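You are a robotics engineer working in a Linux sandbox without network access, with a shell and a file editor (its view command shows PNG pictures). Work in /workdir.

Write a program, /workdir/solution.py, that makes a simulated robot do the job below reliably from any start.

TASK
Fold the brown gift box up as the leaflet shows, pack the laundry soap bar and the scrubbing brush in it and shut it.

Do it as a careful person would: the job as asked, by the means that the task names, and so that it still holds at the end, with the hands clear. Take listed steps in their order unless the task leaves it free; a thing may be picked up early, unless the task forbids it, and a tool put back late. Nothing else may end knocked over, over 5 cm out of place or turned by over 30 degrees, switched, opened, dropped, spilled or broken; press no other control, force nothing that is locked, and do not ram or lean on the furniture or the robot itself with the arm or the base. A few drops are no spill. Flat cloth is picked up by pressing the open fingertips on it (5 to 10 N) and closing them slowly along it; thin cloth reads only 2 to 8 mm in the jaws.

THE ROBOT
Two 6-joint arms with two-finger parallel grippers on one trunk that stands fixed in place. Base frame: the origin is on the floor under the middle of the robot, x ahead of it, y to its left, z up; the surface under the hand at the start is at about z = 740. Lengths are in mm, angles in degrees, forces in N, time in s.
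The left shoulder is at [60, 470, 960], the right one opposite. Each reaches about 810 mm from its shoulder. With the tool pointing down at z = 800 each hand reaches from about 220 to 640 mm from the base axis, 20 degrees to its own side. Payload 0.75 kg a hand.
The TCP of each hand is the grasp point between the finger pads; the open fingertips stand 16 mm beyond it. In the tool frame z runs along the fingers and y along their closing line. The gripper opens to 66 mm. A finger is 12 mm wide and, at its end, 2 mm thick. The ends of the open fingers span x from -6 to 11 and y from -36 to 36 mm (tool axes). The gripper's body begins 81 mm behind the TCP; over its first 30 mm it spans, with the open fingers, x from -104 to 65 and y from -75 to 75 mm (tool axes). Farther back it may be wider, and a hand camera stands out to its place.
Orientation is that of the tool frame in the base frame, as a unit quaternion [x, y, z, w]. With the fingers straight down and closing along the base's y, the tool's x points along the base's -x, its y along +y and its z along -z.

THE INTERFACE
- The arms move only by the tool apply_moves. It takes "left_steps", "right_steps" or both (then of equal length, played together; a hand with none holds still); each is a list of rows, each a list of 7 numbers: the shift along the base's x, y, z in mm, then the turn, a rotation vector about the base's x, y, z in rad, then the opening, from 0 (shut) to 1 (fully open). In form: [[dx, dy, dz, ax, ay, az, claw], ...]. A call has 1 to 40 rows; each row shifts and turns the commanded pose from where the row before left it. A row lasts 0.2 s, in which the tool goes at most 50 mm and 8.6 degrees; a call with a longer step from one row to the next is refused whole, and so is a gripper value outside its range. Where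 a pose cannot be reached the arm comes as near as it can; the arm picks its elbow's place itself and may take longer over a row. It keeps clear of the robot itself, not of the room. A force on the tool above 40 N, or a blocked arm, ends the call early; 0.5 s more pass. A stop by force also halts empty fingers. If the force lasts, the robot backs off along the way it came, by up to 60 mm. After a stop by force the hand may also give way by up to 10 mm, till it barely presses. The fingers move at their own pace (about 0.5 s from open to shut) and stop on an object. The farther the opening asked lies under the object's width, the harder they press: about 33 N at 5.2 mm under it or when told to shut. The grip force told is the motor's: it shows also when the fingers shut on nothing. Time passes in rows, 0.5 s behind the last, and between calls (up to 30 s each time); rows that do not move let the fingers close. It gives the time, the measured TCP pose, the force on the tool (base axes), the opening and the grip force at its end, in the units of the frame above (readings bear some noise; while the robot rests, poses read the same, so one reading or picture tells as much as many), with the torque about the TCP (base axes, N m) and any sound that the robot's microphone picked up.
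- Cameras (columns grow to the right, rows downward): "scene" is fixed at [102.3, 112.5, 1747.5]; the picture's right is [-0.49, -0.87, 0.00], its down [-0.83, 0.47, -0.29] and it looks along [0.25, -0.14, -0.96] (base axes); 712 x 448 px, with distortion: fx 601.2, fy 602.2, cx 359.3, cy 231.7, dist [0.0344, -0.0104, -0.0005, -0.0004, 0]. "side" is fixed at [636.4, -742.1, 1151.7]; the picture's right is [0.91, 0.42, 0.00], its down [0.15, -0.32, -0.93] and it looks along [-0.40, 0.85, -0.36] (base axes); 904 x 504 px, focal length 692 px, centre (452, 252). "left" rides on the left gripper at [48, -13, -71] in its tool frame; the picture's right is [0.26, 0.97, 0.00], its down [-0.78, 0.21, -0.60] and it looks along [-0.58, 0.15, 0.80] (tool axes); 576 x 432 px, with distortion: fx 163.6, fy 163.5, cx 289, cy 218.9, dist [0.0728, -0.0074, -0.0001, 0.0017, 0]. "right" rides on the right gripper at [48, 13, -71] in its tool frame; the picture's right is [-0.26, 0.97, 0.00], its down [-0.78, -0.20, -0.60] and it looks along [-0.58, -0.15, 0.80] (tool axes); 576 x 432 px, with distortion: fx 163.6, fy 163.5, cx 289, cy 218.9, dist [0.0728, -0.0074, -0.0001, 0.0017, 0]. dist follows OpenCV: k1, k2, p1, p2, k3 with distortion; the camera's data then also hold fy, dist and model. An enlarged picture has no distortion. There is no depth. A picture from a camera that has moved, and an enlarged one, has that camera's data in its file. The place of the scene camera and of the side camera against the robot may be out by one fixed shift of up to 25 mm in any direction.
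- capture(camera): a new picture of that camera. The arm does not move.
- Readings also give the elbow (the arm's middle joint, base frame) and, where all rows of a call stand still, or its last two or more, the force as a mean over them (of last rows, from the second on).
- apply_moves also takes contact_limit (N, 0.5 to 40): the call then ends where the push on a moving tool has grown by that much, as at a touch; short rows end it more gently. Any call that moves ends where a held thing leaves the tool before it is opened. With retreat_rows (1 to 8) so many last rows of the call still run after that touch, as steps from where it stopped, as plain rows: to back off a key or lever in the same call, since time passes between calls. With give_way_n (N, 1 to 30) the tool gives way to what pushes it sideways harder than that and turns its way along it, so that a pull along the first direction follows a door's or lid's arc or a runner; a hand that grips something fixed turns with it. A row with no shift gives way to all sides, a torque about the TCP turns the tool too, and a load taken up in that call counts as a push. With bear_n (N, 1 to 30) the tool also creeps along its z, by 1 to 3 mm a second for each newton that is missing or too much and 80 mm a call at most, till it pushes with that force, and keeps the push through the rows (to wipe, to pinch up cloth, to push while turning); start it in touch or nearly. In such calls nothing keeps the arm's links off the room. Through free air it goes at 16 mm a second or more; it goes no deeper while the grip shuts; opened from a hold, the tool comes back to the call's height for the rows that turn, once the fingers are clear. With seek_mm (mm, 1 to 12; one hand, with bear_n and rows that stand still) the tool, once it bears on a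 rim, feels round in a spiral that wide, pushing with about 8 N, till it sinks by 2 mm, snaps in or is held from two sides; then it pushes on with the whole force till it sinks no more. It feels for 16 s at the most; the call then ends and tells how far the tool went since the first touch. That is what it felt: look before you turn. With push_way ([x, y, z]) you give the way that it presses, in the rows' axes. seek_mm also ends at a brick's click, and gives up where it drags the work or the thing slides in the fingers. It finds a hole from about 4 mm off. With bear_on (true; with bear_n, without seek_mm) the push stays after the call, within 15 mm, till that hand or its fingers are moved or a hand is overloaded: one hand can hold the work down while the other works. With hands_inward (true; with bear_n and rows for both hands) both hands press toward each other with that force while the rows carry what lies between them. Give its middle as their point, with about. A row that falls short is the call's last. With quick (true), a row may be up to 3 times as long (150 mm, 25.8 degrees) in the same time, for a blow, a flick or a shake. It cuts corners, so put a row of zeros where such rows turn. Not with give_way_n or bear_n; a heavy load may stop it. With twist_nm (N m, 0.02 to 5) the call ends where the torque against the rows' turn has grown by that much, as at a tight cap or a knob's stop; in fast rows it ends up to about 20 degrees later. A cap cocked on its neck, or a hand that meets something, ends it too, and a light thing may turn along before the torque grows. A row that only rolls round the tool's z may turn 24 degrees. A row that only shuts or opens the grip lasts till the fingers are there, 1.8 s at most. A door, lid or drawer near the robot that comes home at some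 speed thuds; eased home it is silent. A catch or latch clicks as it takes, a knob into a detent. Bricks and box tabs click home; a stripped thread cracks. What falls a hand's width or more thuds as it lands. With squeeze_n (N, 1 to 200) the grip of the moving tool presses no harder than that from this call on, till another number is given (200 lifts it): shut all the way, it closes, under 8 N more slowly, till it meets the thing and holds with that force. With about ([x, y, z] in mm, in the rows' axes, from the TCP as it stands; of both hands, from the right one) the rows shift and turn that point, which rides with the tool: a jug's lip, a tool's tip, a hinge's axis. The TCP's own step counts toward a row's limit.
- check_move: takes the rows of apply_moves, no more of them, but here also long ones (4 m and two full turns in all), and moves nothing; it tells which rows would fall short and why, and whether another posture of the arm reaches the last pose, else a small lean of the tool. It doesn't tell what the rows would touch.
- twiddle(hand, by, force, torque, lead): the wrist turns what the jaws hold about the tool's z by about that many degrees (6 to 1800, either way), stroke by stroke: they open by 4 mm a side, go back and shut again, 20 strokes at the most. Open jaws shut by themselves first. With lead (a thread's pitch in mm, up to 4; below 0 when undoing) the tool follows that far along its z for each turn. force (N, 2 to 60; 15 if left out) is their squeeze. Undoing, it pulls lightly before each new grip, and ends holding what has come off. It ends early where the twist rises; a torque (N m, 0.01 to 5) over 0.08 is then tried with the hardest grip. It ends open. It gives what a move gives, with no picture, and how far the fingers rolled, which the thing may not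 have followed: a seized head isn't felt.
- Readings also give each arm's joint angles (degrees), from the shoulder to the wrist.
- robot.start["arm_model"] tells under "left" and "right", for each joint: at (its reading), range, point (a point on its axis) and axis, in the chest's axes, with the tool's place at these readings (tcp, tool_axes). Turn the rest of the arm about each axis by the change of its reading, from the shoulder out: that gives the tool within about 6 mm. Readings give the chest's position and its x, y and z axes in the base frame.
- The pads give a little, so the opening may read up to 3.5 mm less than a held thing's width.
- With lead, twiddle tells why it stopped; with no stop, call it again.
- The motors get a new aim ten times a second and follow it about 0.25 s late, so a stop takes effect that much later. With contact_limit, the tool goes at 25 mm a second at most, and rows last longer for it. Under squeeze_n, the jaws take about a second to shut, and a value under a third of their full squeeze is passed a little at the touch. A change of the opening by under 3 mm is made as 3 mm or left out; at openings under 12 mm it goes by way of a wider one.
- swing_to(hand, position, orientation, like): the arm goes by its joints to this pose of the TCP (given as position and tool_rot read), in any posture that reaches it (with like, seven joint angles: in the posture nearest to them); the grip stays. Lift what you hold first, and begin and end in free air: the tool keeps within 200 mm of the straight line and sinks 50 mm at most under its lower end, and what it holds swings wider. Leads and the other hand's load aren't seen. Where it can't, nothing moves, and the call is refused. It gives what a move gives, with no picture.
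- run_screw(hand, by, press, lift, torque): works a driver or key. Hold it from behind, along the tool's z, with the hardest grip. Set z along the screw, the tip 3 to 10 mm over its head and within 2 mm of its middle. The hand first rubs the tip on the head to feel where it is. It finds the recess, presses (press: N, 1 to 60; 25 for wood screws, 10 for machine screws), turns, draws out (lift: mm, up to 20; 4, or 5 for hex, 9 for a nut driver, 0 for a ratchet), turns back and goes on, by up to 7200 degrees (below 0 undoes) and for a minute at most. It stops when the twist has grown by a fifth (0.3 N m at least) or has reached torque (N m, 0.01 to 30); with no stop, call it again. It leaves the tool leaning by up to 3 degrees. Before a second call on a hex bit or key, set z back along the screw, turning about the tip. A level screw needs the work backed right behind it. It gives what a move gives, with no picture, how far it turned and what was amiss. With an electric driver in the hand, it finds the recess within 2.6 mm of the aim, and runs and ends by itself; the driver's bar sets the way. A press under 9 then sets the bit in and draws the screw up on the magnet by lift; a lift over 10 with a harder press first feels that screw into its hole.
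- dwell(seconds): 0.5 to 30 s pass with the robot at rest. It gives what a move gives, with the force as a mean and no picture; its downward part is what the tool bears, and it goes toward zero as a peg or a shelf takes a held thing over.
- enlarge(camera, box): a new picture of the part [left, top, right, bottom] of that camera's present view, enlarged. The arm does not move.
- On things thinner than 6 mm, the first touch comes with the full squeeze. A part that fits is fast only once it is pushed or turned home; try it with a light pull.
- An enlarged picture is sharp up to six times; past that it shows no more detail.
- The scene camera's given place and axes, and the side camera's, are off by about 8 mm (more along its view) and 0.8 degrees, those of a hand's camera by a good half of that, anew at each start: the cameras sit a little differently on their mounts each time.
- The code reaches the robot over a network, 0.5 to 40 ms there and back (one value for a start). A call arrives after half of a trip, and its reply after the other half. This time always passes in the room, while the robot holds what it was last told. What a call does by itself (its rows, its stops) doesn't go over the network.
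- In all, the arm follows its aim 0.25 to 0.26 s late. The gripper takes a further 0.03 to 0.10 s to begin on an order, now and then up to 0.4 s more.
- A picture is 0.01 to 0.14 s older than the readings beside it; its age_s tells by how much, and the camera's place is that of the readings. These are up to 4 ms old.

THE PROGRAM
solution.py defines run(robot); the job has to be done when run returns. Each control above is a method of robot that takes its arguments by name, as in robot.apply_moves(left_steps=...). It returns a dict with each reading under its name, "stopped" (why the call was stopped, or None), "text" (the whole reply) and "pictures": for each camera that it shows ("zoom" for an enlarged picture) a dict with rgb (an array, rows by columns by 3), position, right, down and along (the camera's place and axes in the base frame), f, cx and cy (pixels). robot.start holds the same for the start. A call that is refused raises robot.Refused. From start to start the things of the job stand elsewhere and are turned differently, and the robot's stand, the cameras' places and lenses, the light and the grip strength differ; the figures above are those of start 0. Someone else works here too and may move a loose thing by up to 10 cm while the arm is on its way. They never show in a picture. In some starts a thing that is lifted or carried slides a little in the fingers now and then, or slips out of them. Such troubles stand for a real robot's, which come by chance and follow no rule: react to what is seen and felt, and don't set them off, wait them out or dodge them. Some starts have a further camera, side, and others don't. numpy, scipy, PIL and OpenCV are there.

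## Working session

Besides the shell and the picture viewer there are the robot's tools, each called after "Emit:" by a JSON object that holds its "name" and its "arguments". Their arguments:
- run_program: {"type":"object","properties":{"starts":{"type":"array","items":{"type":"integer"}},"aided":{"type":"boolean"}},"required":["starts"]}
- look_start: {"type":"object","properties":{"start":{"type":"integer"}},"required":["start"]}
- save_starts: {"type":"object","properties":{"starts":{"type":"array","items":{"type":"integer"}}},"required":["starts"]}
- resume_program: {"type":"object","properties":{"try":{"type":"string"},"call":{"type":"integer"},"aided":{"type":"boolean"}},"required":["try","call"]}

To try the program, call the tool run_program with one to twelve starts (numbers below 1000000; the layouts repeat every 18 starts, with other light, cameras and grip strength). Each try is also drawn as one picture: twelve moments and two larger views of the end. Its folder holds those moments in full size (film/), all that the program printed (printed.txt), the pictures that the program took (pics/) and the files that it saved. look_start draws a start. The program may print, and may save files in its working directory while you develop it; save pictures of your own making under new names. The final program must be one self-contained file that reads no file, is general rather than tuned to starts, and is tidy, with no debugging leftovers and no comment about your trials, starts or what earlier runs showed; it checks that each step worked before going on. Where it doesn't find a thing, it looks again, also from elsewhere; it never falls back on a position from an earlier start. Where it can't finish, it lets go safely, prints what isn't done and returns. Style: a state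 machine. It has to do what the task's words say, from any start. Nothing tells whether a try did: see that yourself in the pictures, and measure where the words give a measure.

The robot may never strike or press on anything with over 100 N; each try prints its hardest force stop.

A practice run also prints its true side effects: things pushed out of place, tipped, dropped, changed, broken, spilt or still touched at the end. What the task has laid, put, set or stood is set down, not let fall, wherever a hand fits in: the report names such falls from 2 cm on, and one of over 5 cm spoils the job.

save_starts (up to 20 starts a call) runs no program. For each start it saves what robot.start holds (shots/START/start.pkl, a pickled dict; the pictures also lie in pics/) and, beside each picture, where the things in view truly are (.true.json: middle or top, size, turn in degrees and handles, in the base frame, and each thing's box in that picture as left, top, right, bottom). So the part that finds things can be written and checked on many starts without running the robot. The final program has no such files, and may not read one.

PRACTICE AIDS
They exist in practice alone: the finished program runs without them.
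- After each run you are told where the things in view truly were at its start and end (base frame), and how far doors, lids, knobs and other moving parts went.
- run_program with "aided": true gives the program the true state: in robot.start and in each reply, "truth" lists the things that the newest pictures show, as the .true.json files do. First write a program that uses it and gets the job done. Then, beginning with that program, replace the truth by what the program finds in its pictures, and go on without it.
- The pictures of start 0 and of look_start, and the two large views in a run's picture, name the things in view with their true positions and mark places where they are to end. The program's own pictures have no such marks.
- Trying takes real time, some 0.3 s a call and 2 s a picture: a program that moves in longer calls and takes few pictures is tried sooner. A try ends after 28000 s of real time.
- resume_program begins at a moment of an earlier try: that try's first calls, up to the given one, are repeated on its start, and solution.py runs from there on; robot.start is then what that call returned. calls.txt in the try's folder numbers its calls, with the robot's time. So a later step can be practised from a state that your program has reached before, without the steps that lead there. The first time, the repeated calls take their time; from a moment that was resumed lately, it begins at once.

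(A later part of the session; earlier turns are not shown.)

View /workdir/pics/a.png

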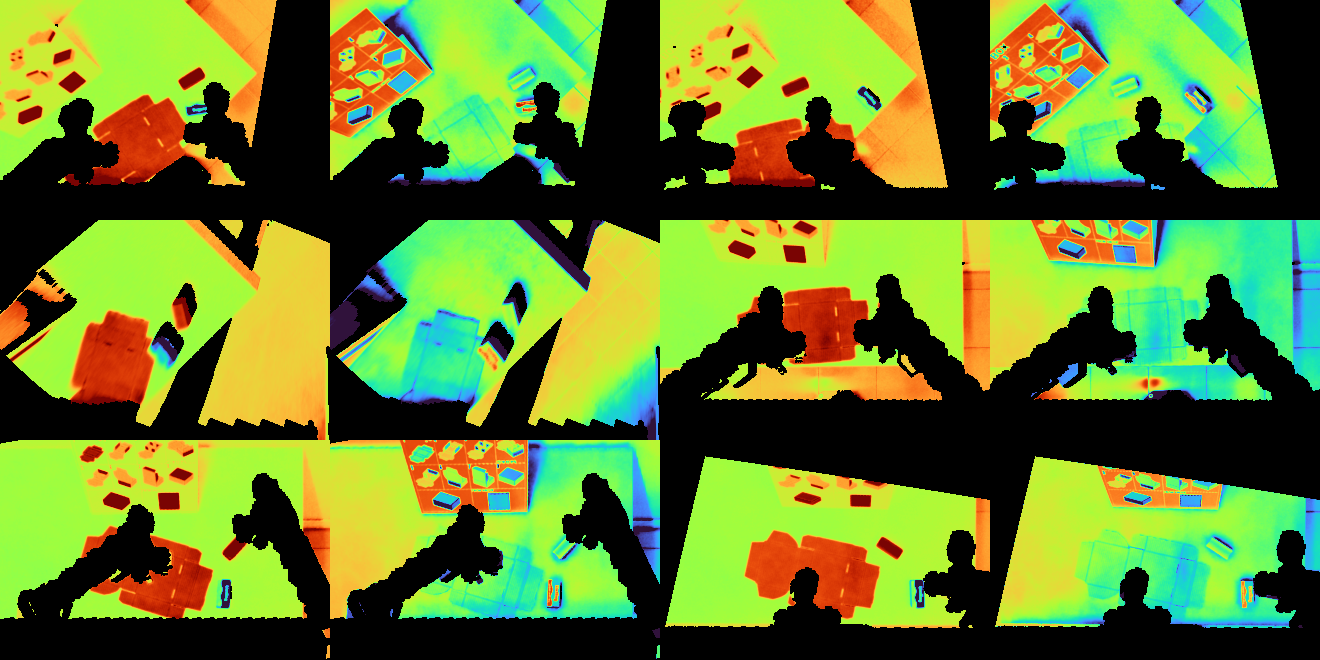

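```bash
cd /workdir; ls; wc -l src/*.py dev/*.py
```

```text
dev
pics
runs
shots
solution.py
src
start0
   267 src/m1_model.py
   222 src/m2_rig.py
   194 src/m3_plan.py
   322 src/m4_vision.py
   361 src/m5_skills.py
   124 src/m6_slide.py
    99 src/m7_job.py
    14 dev/creep.py
    21 dev/dry.py
    19 dev/e1.py
    34 dev/e2.py
    35 dev/e3.py
    23 dev/e4.py
    43 dev/e5.py
    20 dev/e6.py
    10 dev/e7.py
   102 dev/exp2.py
    68 dev/exp_lib.py
    23 dev/feas.py
    20 dev/handview.py
    80 dev/harness.py
    23 dev/id1.py
    15 dev/id2.py
    16 dev/id3.py
    28 dev/id4.py
     6 dev/id5.py
    23 dev/id6.py
    21 dev/id7.py
    11 dev/jl.py
    27 dev/kin.py
    12 dev/lg.py
    19 dev/mont.py
    15 dev/t1.py
    39 dev/t2.py
    40 dev/t3.py
    33 dev/t4.py
    13 dev/top.py
    25 dev/util.py
     6 dev/v1.py
    24 dev/v10.py
    22 dev/v11.py
    31 dev/v2.py
    39 dev/v3.py
    15 dev/v4.py
    28 dev/v5.py
    48 dev/v6.py
    61 dev/v7.py
    11 dev/v8.py
    14 dev/v9.py
    35 dev/vt.py
  2801 total
```

```bash
cd /workdir; cat src/m1_model.py src/m2_rig.py
```

```text
"""Folds the gift box, packs the soap bar and the brush into it and shuts it.

Lengths are in mm, forces in N, angles in degrees unless a name says otherwise.
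Box frame: origin on the table under the middle of the base, y toward the lid, z up.
"""
import functools
import heapq
import itertools
from dataclasses import dataclass, replace

import cv2
import numpy as np
from scipy.spatial.transform import Rotation

HANDS = ("left", "right")
OTHER = {"left": "right", "right": "left"}
X, Y, Z = np.eye(3)
TABLE_Z = 740.0


class Trouble(Exception):
    """A step did not go as it should; the state machine looks again and decides."""


# ---------------------------------------------------------------- small geometry

def sind(a):
    return np.sin(np.radians(a))


def cosd(a):
    return np.cos(np.radians(a))


def unit(v):
    v = np.asarray(v, float)
    return v / np.linalg.norm(v, axis=-1, keepdims=True)


def capped(v, most):
    return v * min(1.0, most / max(np.linalg.norm(v), 1e-9))


def wrap(a):
    return (a + 180.0) % 360.0 - 180.0


def from_rotvec(v):
    return cv2.Rodrigues(np.asarray(v, float))[0]


def to_rotvec(rot):
    return Rotation.from_matrix(rot).as_rotvec()


def turn(axis, degrees):
    return from_rotvec(np.asarray(axis, float) * np.radians(degrees))


def tool_axes(z, y):
    """The tool's orientation with the fingers along z, closing as nearly as may be along y."""
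    z = unit(z)
    y = unit(y - z * (y @ z))
    return np.stack([np.cross(y, z), y, z], 1)


@dataclass
class Frame:
    """A rigid transform."""
    rot: np.ndarray
    origin: np.ndarray

    def __call__(self, points):
        return np.asarray(points, float) @ self.rot.T + self.origin

    def __matmul__(self, inner):
        return Frame(self.rot @ inner.rot, self(inner.origin))

    def inverse(self):
        return Frame(self.rot.T, -self.origin @ self.rot)

    def flat(self):
        """Its place on the table as x, y and yaw."""
        return np.array([*self.origin[:2], np.degrees(np.arctan2(self.rot[1, 0], self.rot[0, 0]))])


def on_table(place):
    return Frame(turn(Z, place[2]), np.array([place[0], place[1], TABLE_Z]))


def cuboid_distance(points, low, high):
    """Signed distance from points to an upright cuboid."""
    beyond = np.maximum(np.subtract(low, points), np.subtract(points, high))
    return np.linalg.norm(np.maximum(beyond, 0), axis=-1) + np.minimum(beyond.max(-1), 0)


# ---------------------------------------------------------------- the blank

BOARD = 2.8


@dataclass
class Panel:
    """A stiff part of the blank, as it lies flat. Its crease runs across `out`, `at` from the middle."""
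    parent: str
    out: np.ndarray
    at: float
    outline: np.ndarray

    @property
    def length(self):
        return (self.outline @ self.out[:2]).max() - self.at


def make_panels():
    def both_halves(half):
        return np.array(half + [(-x, y) for x, y in half[::-1]], float)

    panels = {
        "base": Panel("", Y, 0.0, both_halves([(91.5, -76.5), (91.5, 76.5)])),
        "front wall": Panel("base", -Y, 76.5, both_halves([(93, -133.3), (93, -76.5)])),
        "wall top": Panel("front wall", -Y, 133.3, both_halves([(89.5, -140.2), (89.5, -133.3)])),
        "inner wall": Panel("wall top", -Y, 140.2, both_halves([(86, -195.8), (89, -140.2)])),
        "back wall": Panel("base", Y, 76.5, both_halves([(92, 76.5), (92, 133.8)])),
        "lid": Panel("back wall", Y, 133.8, both_halves([(88, 133.8), (88, 276.8)])),
        "lid flap": Panel("lid", Y, 276.8, both_halves([(83, 276.8), (73, 325.4)])),
    }
    side = np.array([(91.5, -74.6), (148.6, -74.6), (148.6, 74.6), (91.5, 74.6)])
    ear = np.array([(95.3, 73.2), (147, 73.2), (147, 113), (137.2, 133), (95.3, 133)])
    wing = np.array([(87, 138.8), (106, 146.7), (120.5, 164.5), (136, 193.5), (136, 251), (87, 270.3)])
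    for name, s in (("left", -1), ("right", 1)):
        panels[f"{name} side"] = Panel("base", s * X, 91.5, side * (s, 1))
        panels[f"{name} front ear"] = Panel(f"{name} side", -Y, 73.2, ear * (s, -1))
        panels[f"{name} back ear"] = Panel(f"{name} side", Y, 73.2, ear * (s, 1))
        panels[f"{name} lid wing"] = Panel("lid", s * X, 87.0, wing * (s, 1))
    return panels


PANELS = make_panels()
CREASES = [name for name in PANELS if name != "base"]
SIDES = ["left side", "right side"]
EARS = ["left front ear", "right front ear", "left back ear", "right back ear"]
WINGS = ["left lid wing", "right lid wing"]
ROLL = ["front wall", "wall top", "inner wall"]
LID = ["back wall", "lid", "lid flap", *WINGS]


def lineage(name):
    """A panel and those that it hangs on."""
    return [name, *lineage(PANELS[name].parent)] if name else []


def crease_axis(name):
    """A point on a panel's crease and the direction about which it folds up, on the flat blank."""
    panel = PANELS[name]
    return panel.out * panel.at + Z * BOARD / 2, np.cross(panel.out, Z)


def panel_frames(angles):
    """Where each panel of the flat blank goes, in the box frame, at these crease angles."""
    frames = {"base": Frame(np.eye(3), np.zeros(3))}
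    for name in CREASES:
        point, axis = crease_axis(name)
        rot = turn(axis, angles.get(name, 0.0))
        frames[name] = frames[PANELS[name].parent] @ Frame(rot, point - rot @ point)
    return frames


def box_distance(points, angles, skip=()):
    """Distance from points in the box frame to the nearest panel."""
    nearest = np.full(points.shape[:-1], np.inf)
    for name, frame in panel_frames(angles).items():
        if name not in skip:
            outline = PANELS[name].outline
            local = (points - frame.origin) @ frame.rot
            nearest = np.minimum(nearest, cuboid_distance(local, [*outline.min(0), 0], [*outline.max(0), BOARD]))
    return nearest


# ---------------------------------------------------------------- the arms

SHOULDER = {"left": np.array([60.0, 470.0, 960.0]), "right": np.array([60.0, -470.0, 960.0])}
MIRROR = {"left": -1, "right": 1}
UPPER_ARM, FOREARM, WRIST_TO_TCP, ELBOW_OFFSET = 305.94, 300.0, 199.8, 11.31
JOINT_STIFFNESS = np.array([78.0, 260.0, 210.0, 55.0, 110.0, 20.0])  # N m per rad
JOINT_PLAY = np.array([0.13, 0.8, 0.47, 0.17, 0.26, 0.17])
JOINT_SAG = np.array([0.0, 1.3, 0.15, 0.0, 0.0, 0.0])
JAW = 66.0
TIP = np.array([3.2, 0.0, 16.0])
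TRUNK_RADIUS = 85.0
PLATFORM = ([-400, -590, 780], [172, 590, 843])


def arm_forward(hand, q):
    """The TCP's position, the tool's orientation and the Jacobian (m, rad) at six joint angles."""
    s, shoulder = MIRROR[hand], SHOULDER[hand]
    waist = turn(Z, s * q[0])
    elbow = shoulder + waist @ turn(Y, q[1] + ELBOW_OFFSET)[:, 2] * UPPER_ARM
    forearm = waist @ turn(Y, q[1] + q[2])
    wrist = elbow + forearm[:, 2] * FOREARM
    rolled = forearm @ turn(Z, s * q[3])
    rot = rolled @ turn(Y, q[4]) @ turn(Z, s * q[5])
    tcp = wrist + rot[:, 2] * WRIST_TO_TCP
    axes = np.array([s * Z, waist[:, 1], waist[:, 1], s * forearm[:, 2], rolled[:, 1], s * rot[:, 2]])
    levers = (tcp - np.array([shoulder, shoulder, elbow, wrist, wrist, wrist])) / 1000
    return tcp, rot, np.hstack([np.cross(axes, levers), axes]).T


def arm_inverse(hand, tcp, rot):
    """Joint angles, the stretch from shoulder to wrist, the wrist and the elbow, for arrays of poses."""
    s = MIRROR[hand]
    wrist = tcp - rot[..., 2] * WRIST_TO_TCP
    w = wrist - SHOULDER[hand]
    stretch = np.linalg.norm(w, axis=-1)
    d = np.clip(stretch, 50, UPPER_ARM + FOREARM - 0.1)
    azimuth = np.arctan2(w[..., 1], w[..., 0])
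    slope = np.arctan2(np.hypot(w[..., 0], w[..., 1]), w[..., 2])
    upper = slope - np.arccos((UPPER_ARM ** 2 + d ** 2 - FOREARM ** 2) / (2 * UPPER_ARM * d))
    fore = slope + np.arccos((FOREARM ** 2 + d ** 2 - UPPER_ARM ** 2) / (2 * FOREARM * d))
    ca, sa, cf, sf = np.cos(azimuth), np.sin(azimuth), np.cos(fore), np.sin(fore)
    axes = np.stack([np.stack(row, -1) for row in
                     ((ca * cf, sa * cf, -sf), (-sa, ca, 0 * ca), (ca * sf, sa * sf, cf))], -2)
    m = axes @ rot
    upper = upper - np.radians(ELBOW_OFFSET)
    q = np.stack([s * azimuth, upper, fore - upper, s * np.arctan2(m[..., 1, 2], m[..., 0, 2]),
                  np.arccos(np.clip(m[..., 2, 2], -1, 1)), s * np.arctan2(m[..., 2, 1], -m[..., 2, 0])], -1)
    return np.degrees(q), stretch, wrist, wrist - axes[..., 2, :] * FOREARM


# The corners of a fingertip, from the middle of its pad, and the edges that run from them toward the hand.
FINGER_CORNERS = np.array([(x, y, 0.0) for x in (-6, 6) for y in (0, 2)])
FINGER_EDGES = np.array([(x, y, -1.0) for x in (-0.34, 0.34) for y in (0.1, 0.45)])

# The hand as spheres (x, y, z, radius) in the tool frame. A finger's y counts from its pad's tip.
FINGER_BALLS = np.array([(2, 4.5, -2, 9), (-4, 9, -20, 11), (7, 9, -20, 11), (-13, 15, -46, 14), (15, 15, -46, 14),
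                         (0, 17, -66, 18)], float)
BODY_BALLS = np.array([*[(x, y, -88, 18) for x in (-9, 9) for y in (-63, -32, 32, 63)], (0, 0, -90, 24),
                       (48, 0, -86, 19), (-18, 0, -116, 34), (-60, 0, -122, 18), (-86, 0, -116, 26),
                       (-104, 0, -106, 26), (0, 0, -155, 36), (0, 0, -200, 38)], float)
FOREARM_BALLS = np.linspace(0.17, 1, 6)
HAND_RADII = np.concatenate([FINGER_BALLS[:, 3], FINGER_BALLS[:, 3], BODY_BALLS[:, 3]])
ARM_RADII = np.concatenate([HAND_RADII, np.full(len(FOREARM_BALLS), 36.0)])
FINGER_COUNT = 2 * len(FINGER_BALLS)


def hand_balls(tcp, rot, width):
    """The centres of the hand's spheres for arrays of poses and openings."""
    side = np.concatenate([np.ones(len(FINGER_BALLS)), -np.ones(len(FINGER_BALLS)), np.zeros(len(BODY_BALLS))])
    local = np.concatenate([FINGER_BALLS[:, :3], FINGER_BALLS[:, :3] * (1, -1, 1), BODY_BALLS[:, :3]])
    local = local + np.multiply.outer(np.multiply.outer(np.asarray(width) / 2, side), Y)
    return local @ np.swapaxes(rot, -1, -2) + tcp[..., None, :]


def arm_balls(hand, tcp, rot, width):
    """The centres of the spheres of the hand and the forearm."""
    _, _, wrist, elbow = arm_inverse(hand, tcp, rot)
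    forearm = wrist[..., None, :] + (elbow - wrist)[..., None, :] * FOREARM_BALLS[:, None]
    return np.concatenate([hand_balls(tcp, rot, width), forearm], -2)


def arm_gap(one, others):
    """The least gap between one arm's spheres (any number of poses) and each of the other arm's poses."""
    a = one.reshape(-1, 3).astype(np.float32) - np.float32([400, 0, 800])
    b = others.astype(np.float32) - np.float32([400, 0, 800])
    square = (b * b).sum(-1)[..., None] + (a * a).sum(-1) - 2 * b @ a.T
    gaps = np.sqrt(np.maximum(square, 0)) - np.resize(ARM_RADII, len(a)).astype(np.float32)
    return (gaps.min(-1) - ARM_RADII).min(-1)


# ---------------------------------------------------------------- moving the arms

@dataclass
class Pose:
    """A pose of the tool with its opening."""
    tcp: np.ndarray
    rot: np.ndarray
    width: float

    def seen_from(self, frame):
        return Pose(frame(self.tcp), frame.rot @ self.rot, self.width)

    def shifted(self, by):
        return Pose(self.tcp + by, self.rot, self.width)

    def opened(self, width):
        return Pose(self.tcp, self.rot, width)

    def tip(self, finger=0):
        """The tip of the finger on the tool's +y (1) or -y (-1) side, or the point between the tips."""
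        return self.tcp + self.rot @ (TIP + Y * finger * self.width / 2)


def posture(hand, pose):
    """The joint angles and the opening for a pose."""
    return np.append(arm_inverse(hand, pose.tcp, pose.rot)[0], pose.width)


def posed(hand, q):
    return Pose(*arm_forward(hand, q)[:2], q[6])


def tip_at(point, rot, width=0.0, finger=0):
    """The pose that puts a fingertip at a point."""
    return Pose(point - rot @ (TIP + Y * finger * width / 2), rot, width)


def swung(pose, finger, axis, degrees):
    """The pose turned about one of its fingertips."""
    return tip_at(pose.tip(finger), turn(axis, degrees) @ pose.rot, pose.width, finger)


def nudged(frame, by):
    """A frame shifted by the first three numbers and turned about its origin by the last three."""
    return Frame(from_rotvec(np.radians(by[3:])) @ frame.rot, frame.origin + by[:3])


class Calibration:
    """How an arm truly stands against its readings: offsets of its joints, of its foot and of its camera's mount."""
    SPREAD = np.array([0.6, 0.5, 0.5, 2.0, 2.0, 3.0, 6.0, 3.0, 2.5, 0.25, 0.25, 0.1, 4.3, 3.0, 4.3, 0.4, 0.4, 0.4])
    DRIFT = np.array([0.02, 0.02, 0.02, 0.06, 0.06, 0.06, 0.4, 0.4, 0.4, 0.02, 0.02, 0, 0, 0, 0, 0, 0, 0])
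    MOUNT = slice(12, 18)

    def __init__(self, hand, values=np.zeros(18)):
        s, shoulder = MIRROR[hand], Frame(np.eye(3), SHOULDER[hand])
        self.hand, self.offsets = hand, np.append(values[:6], 0)
        self.foot = nudged(shoulder, values[6:12]) @ shoulder.inverse()
        axes = tool_axes((-0.5767, -0.1527 * s, 0.8025), np.array([-0.7758, -0.2052 * s, -0.5966]))
        self.mount = nudged(Frame(axes, np.array([48.0, 13.0 * s, -71.0])), values[self.MOUNT])

    def true_pose(self, read):
        return posed(self.hand, posture(self.hand, read) + self.offsets).seen_from(self.foot)

    def read_posture(self, pose):
        return posture(self.hand, pose.seen_from(self.foot.inverse())) - self.offsets

    def camera(self, pose):
        return Frame(pose.rot, pose.tcp) @ self.mount


class Rig:
    """The robot's two arms.

    `aim` is where each tool would rest now if nothing touched it. What is `sent` differs from that by the joints'
    sag, and by their friction, which makes each joint trail in the direction of its `lead`.
    """

    def __init__(self, robot):
        self.robot = robot
        self.reply = robot.start
        self.heard = ""
        self.calibration = {hand: Calibration(hand) for hand in HANDS}
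        self.aim = {hand: self.pose(hand) for hand in HANDS}
        self.lead = {hand: np.zeros(6) for hand in HANDS}
        self.sent = {hand: self.command(hand) for hand in HANDS}

    def take(self, reply):
        if "left_position" in reply:
            self.reply = reply
            self.heard += reply["text"]
        return reply

    def recalibrate(self, calibration):
        hand = calibration.hand
        self.aim[hand] = calibration.true_pose(posed(hand, self.calibration[hand].read_posture(self.aim[hand])))
        self.calibration[hand] = calibration

    def pose(self, hand):
        return self.calibration[hand].true_pose(self.reading(hand))

    def reading(self, hand):
        rot = Rotation.from_quat(self.reply[f"{hand}_tool_rot"]).as_matrix()
        width = float(np.clip(self.reply[f"{hand}_width"], 0, JAW))
        return Pose(np.array(self.reply[f"{hand}_position"], float), rot, width)

    def joints(self, hand):
        return np.delete(self.reply[f"{hand}_joint angles"], 2)

    def effort(self, hand):
        """The force with which the tool pushes."""
        return -np.array(self.reply[f"{hand}_force"], float)

    def moment(self, hand):
        return np.array(self.reply[f"{hand}_moment"], float)

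    def command(self, hand):
        q = self.calibration[hand].read_posture(self.aim[hand])
        return posed(hand, q + np.append(JOINT_PLAY * self.lead[hand] - JOINT_SAG, 0))

    def next_row(self, hand):
        """The row that takes the command as near to the aim as one row can."""
        last, goal = self.sent[hand], self.command(hand)
        shift, spin = capped(goal.tcp - last.tcp, 49.5), capped(to_rotvec(goal.rot @ last.rot.T), np.radians(8.5))
        self.sent[hand] = Pose(last.tcp + shift, from_rotvec(spin) @ last.rot, goal.width)
        return [*map(float, shift), *map(float, spin), float(np.clip(goal.width / JAW, 0, 1))]

    def rows_to(self, hand, poses, step, angle, stuck):
        rows = []
        for pose in poses:
            start = self.aim[hand]
            shift, spin = pose.tcp - start.tcp, to_rotvec(pose.rot @ start.rot.T)
            count = int(np.ceil(max(np.linalg.norm(shift) / step, np.degrees(np.linalg.norm(spin)) / angle, 1e-6)))
            for share in np.linspace(0, 1, count + 1)[1:]:
                before = posture(hand, self.aim[hand])
                self.aim[hand] = Pose(start.tcp + shift * share, from_rotvec(spin * share) @ start.rot, pose.width)
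                if not stuck:
                    self.lead[hand] = np.clip(self.lead[hand] + 25 * (posture(hand, self.aim[hand]) - before)[:6], -1, 1)
                rows.append(self.next_row(hand))
        while max(map(abs, (row := self.next_row(hand))[:6])) > 1e-4:
            rows.append(row)
        return rows

    def move(self, paths, step=40.0, angle=8.0, stuck=False, **options):
        """Takes the hands through their lists of poses, together. A tool that is stuck only changes its push."""
        rows = {hand: self.rows_to(hand, poses, step, angle, stuck) for hand, poses in paths.items()}
        count = max(map(len, rows.values()))
        for hand in rows:
            rows[hand] += [[0.0] * 6 + [rows[hand][-1][6]]] * (count - len(rows[hand]))
        for first in range(0, count, 40):
            steps = {f"{hand}_steps": part[first:first + 40] for hand, part in rows.items()}
            reply = self.take(self.robot.apply_moves(**steps, **options))
            if reply["stopped"]:
                for hand in rows:
                    self.sent[hand], self.lead[hand] = self.reading(hand).opened(self.aim[hand].width), np.zeros(6)
                    sagged = posed(hand, posture(hand, self.sent[hand]) + np.append(JOINT_SAG, 0))
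                    self.aim[hand] = self.calibration[hand].true_pose(sagged)
                raise Trouble(reply["stopped"])

    def go(self, hand, *poses, **options):
        self.move({hand: poses}, **options)

    def settle(self, *hands, within=1.5, tries=2):
        """In free air: takes the readings as the truth about the aims, and moves again where they are off."""
        goals = {hand: self.aim[hand] for hand in hands}
        for tries_left in range(tries, -1, -1):
            for hand in hands:
                self.aim[hand] = self.pose(hand).opened(goals[hand].width)
                self.sent[hand] = self.command(hand)
            off = {hand: [goal] for hand, goal in goals.items() if np.linalg.norm(goal.tcp - self.aim[hand].tcp) > within}
            if not off or not tries_left:
                return
            self.move(off)

    def sprung(self, hand, pose, force):
        """The aim at which the soft arm pushes with that much more force than it does at `pose`."""
        jacobian = arm_forward(hand, self.joints(hand))[2]
        give = jacobian @ (jacobian[:3].T @ force / JOINT_STIFFNESS)
        return Pose(pose.tcp + 1000 * give[:3], from_rotvec(give[3:]) @ pose.rot, pose.width)

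    def push(self, hand, force):
        self.go(hand, self.sprung(hand, self.aim[hand], force), stuck=True)

    def lag_force(self, hand, goal):
        """How much harder the arm would have to push to get its TCP to a goal."""
        jacobian = arm_forward(hand, self.joints(hand))[2][:3]
        return np.linalg.solve(1000 * jacobian @ (jacobian / JOINT_STIFFNESS).T, goal.tcp - self.pose(hand).tcp)

    def follow(self, hand, path, most=8.0, step=12.0, note=None):
        """Goes through pairs of a pose and the force expected there, and pushes up to `most` harder where it lags."""
        extra = np.zeros(3)
        for pose, force in path:
            self.go(hand, self.sprung(hand, pose, force + extra), step=step)
            extra = capped(extra + 0.6 * self.lag_force(hand, pose), most)
            if note: note(f"lag {np.round(pose.tcp - self.pose(hand).tcp)}")

    def hold_force(self, hand, force, tries=2, within=2.5):
        """Brings the push of a tool that is stuck on something to this force."""
        for _ in range(tries):
            error = force - self.effort(hand)
            if np.linalg.norm(error) < within:
                return
            self.push(hand, 0.7 * error)

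    def touch(self, hand, pose):
        """Comes straight down to a pose, or on beyond it, until a fingertip touches something firm."""
        self.go(hand, pose.shifted(Z * 9), step=25)
        self.settle(hand, tries=0)
        free = self.effort(hand)[2]
        for depth in (1, 5, 9, 13, 17):
            self.go(hand, pose.shifted(-Z * depth), step=5)
            if free - self.effort(hand)[2] > 4.5:
                return
        raise Trouble("the finger found nothing to press on")

    def press_on(self, hand, pose, force):
        self.touch(hand, pose)
        self.hold_force(hand, force, tries=4, within=3.5)

    def picture(self, camera):
        return self.take(self.robot.capture(camera=camera))["pictures"][camera]
```

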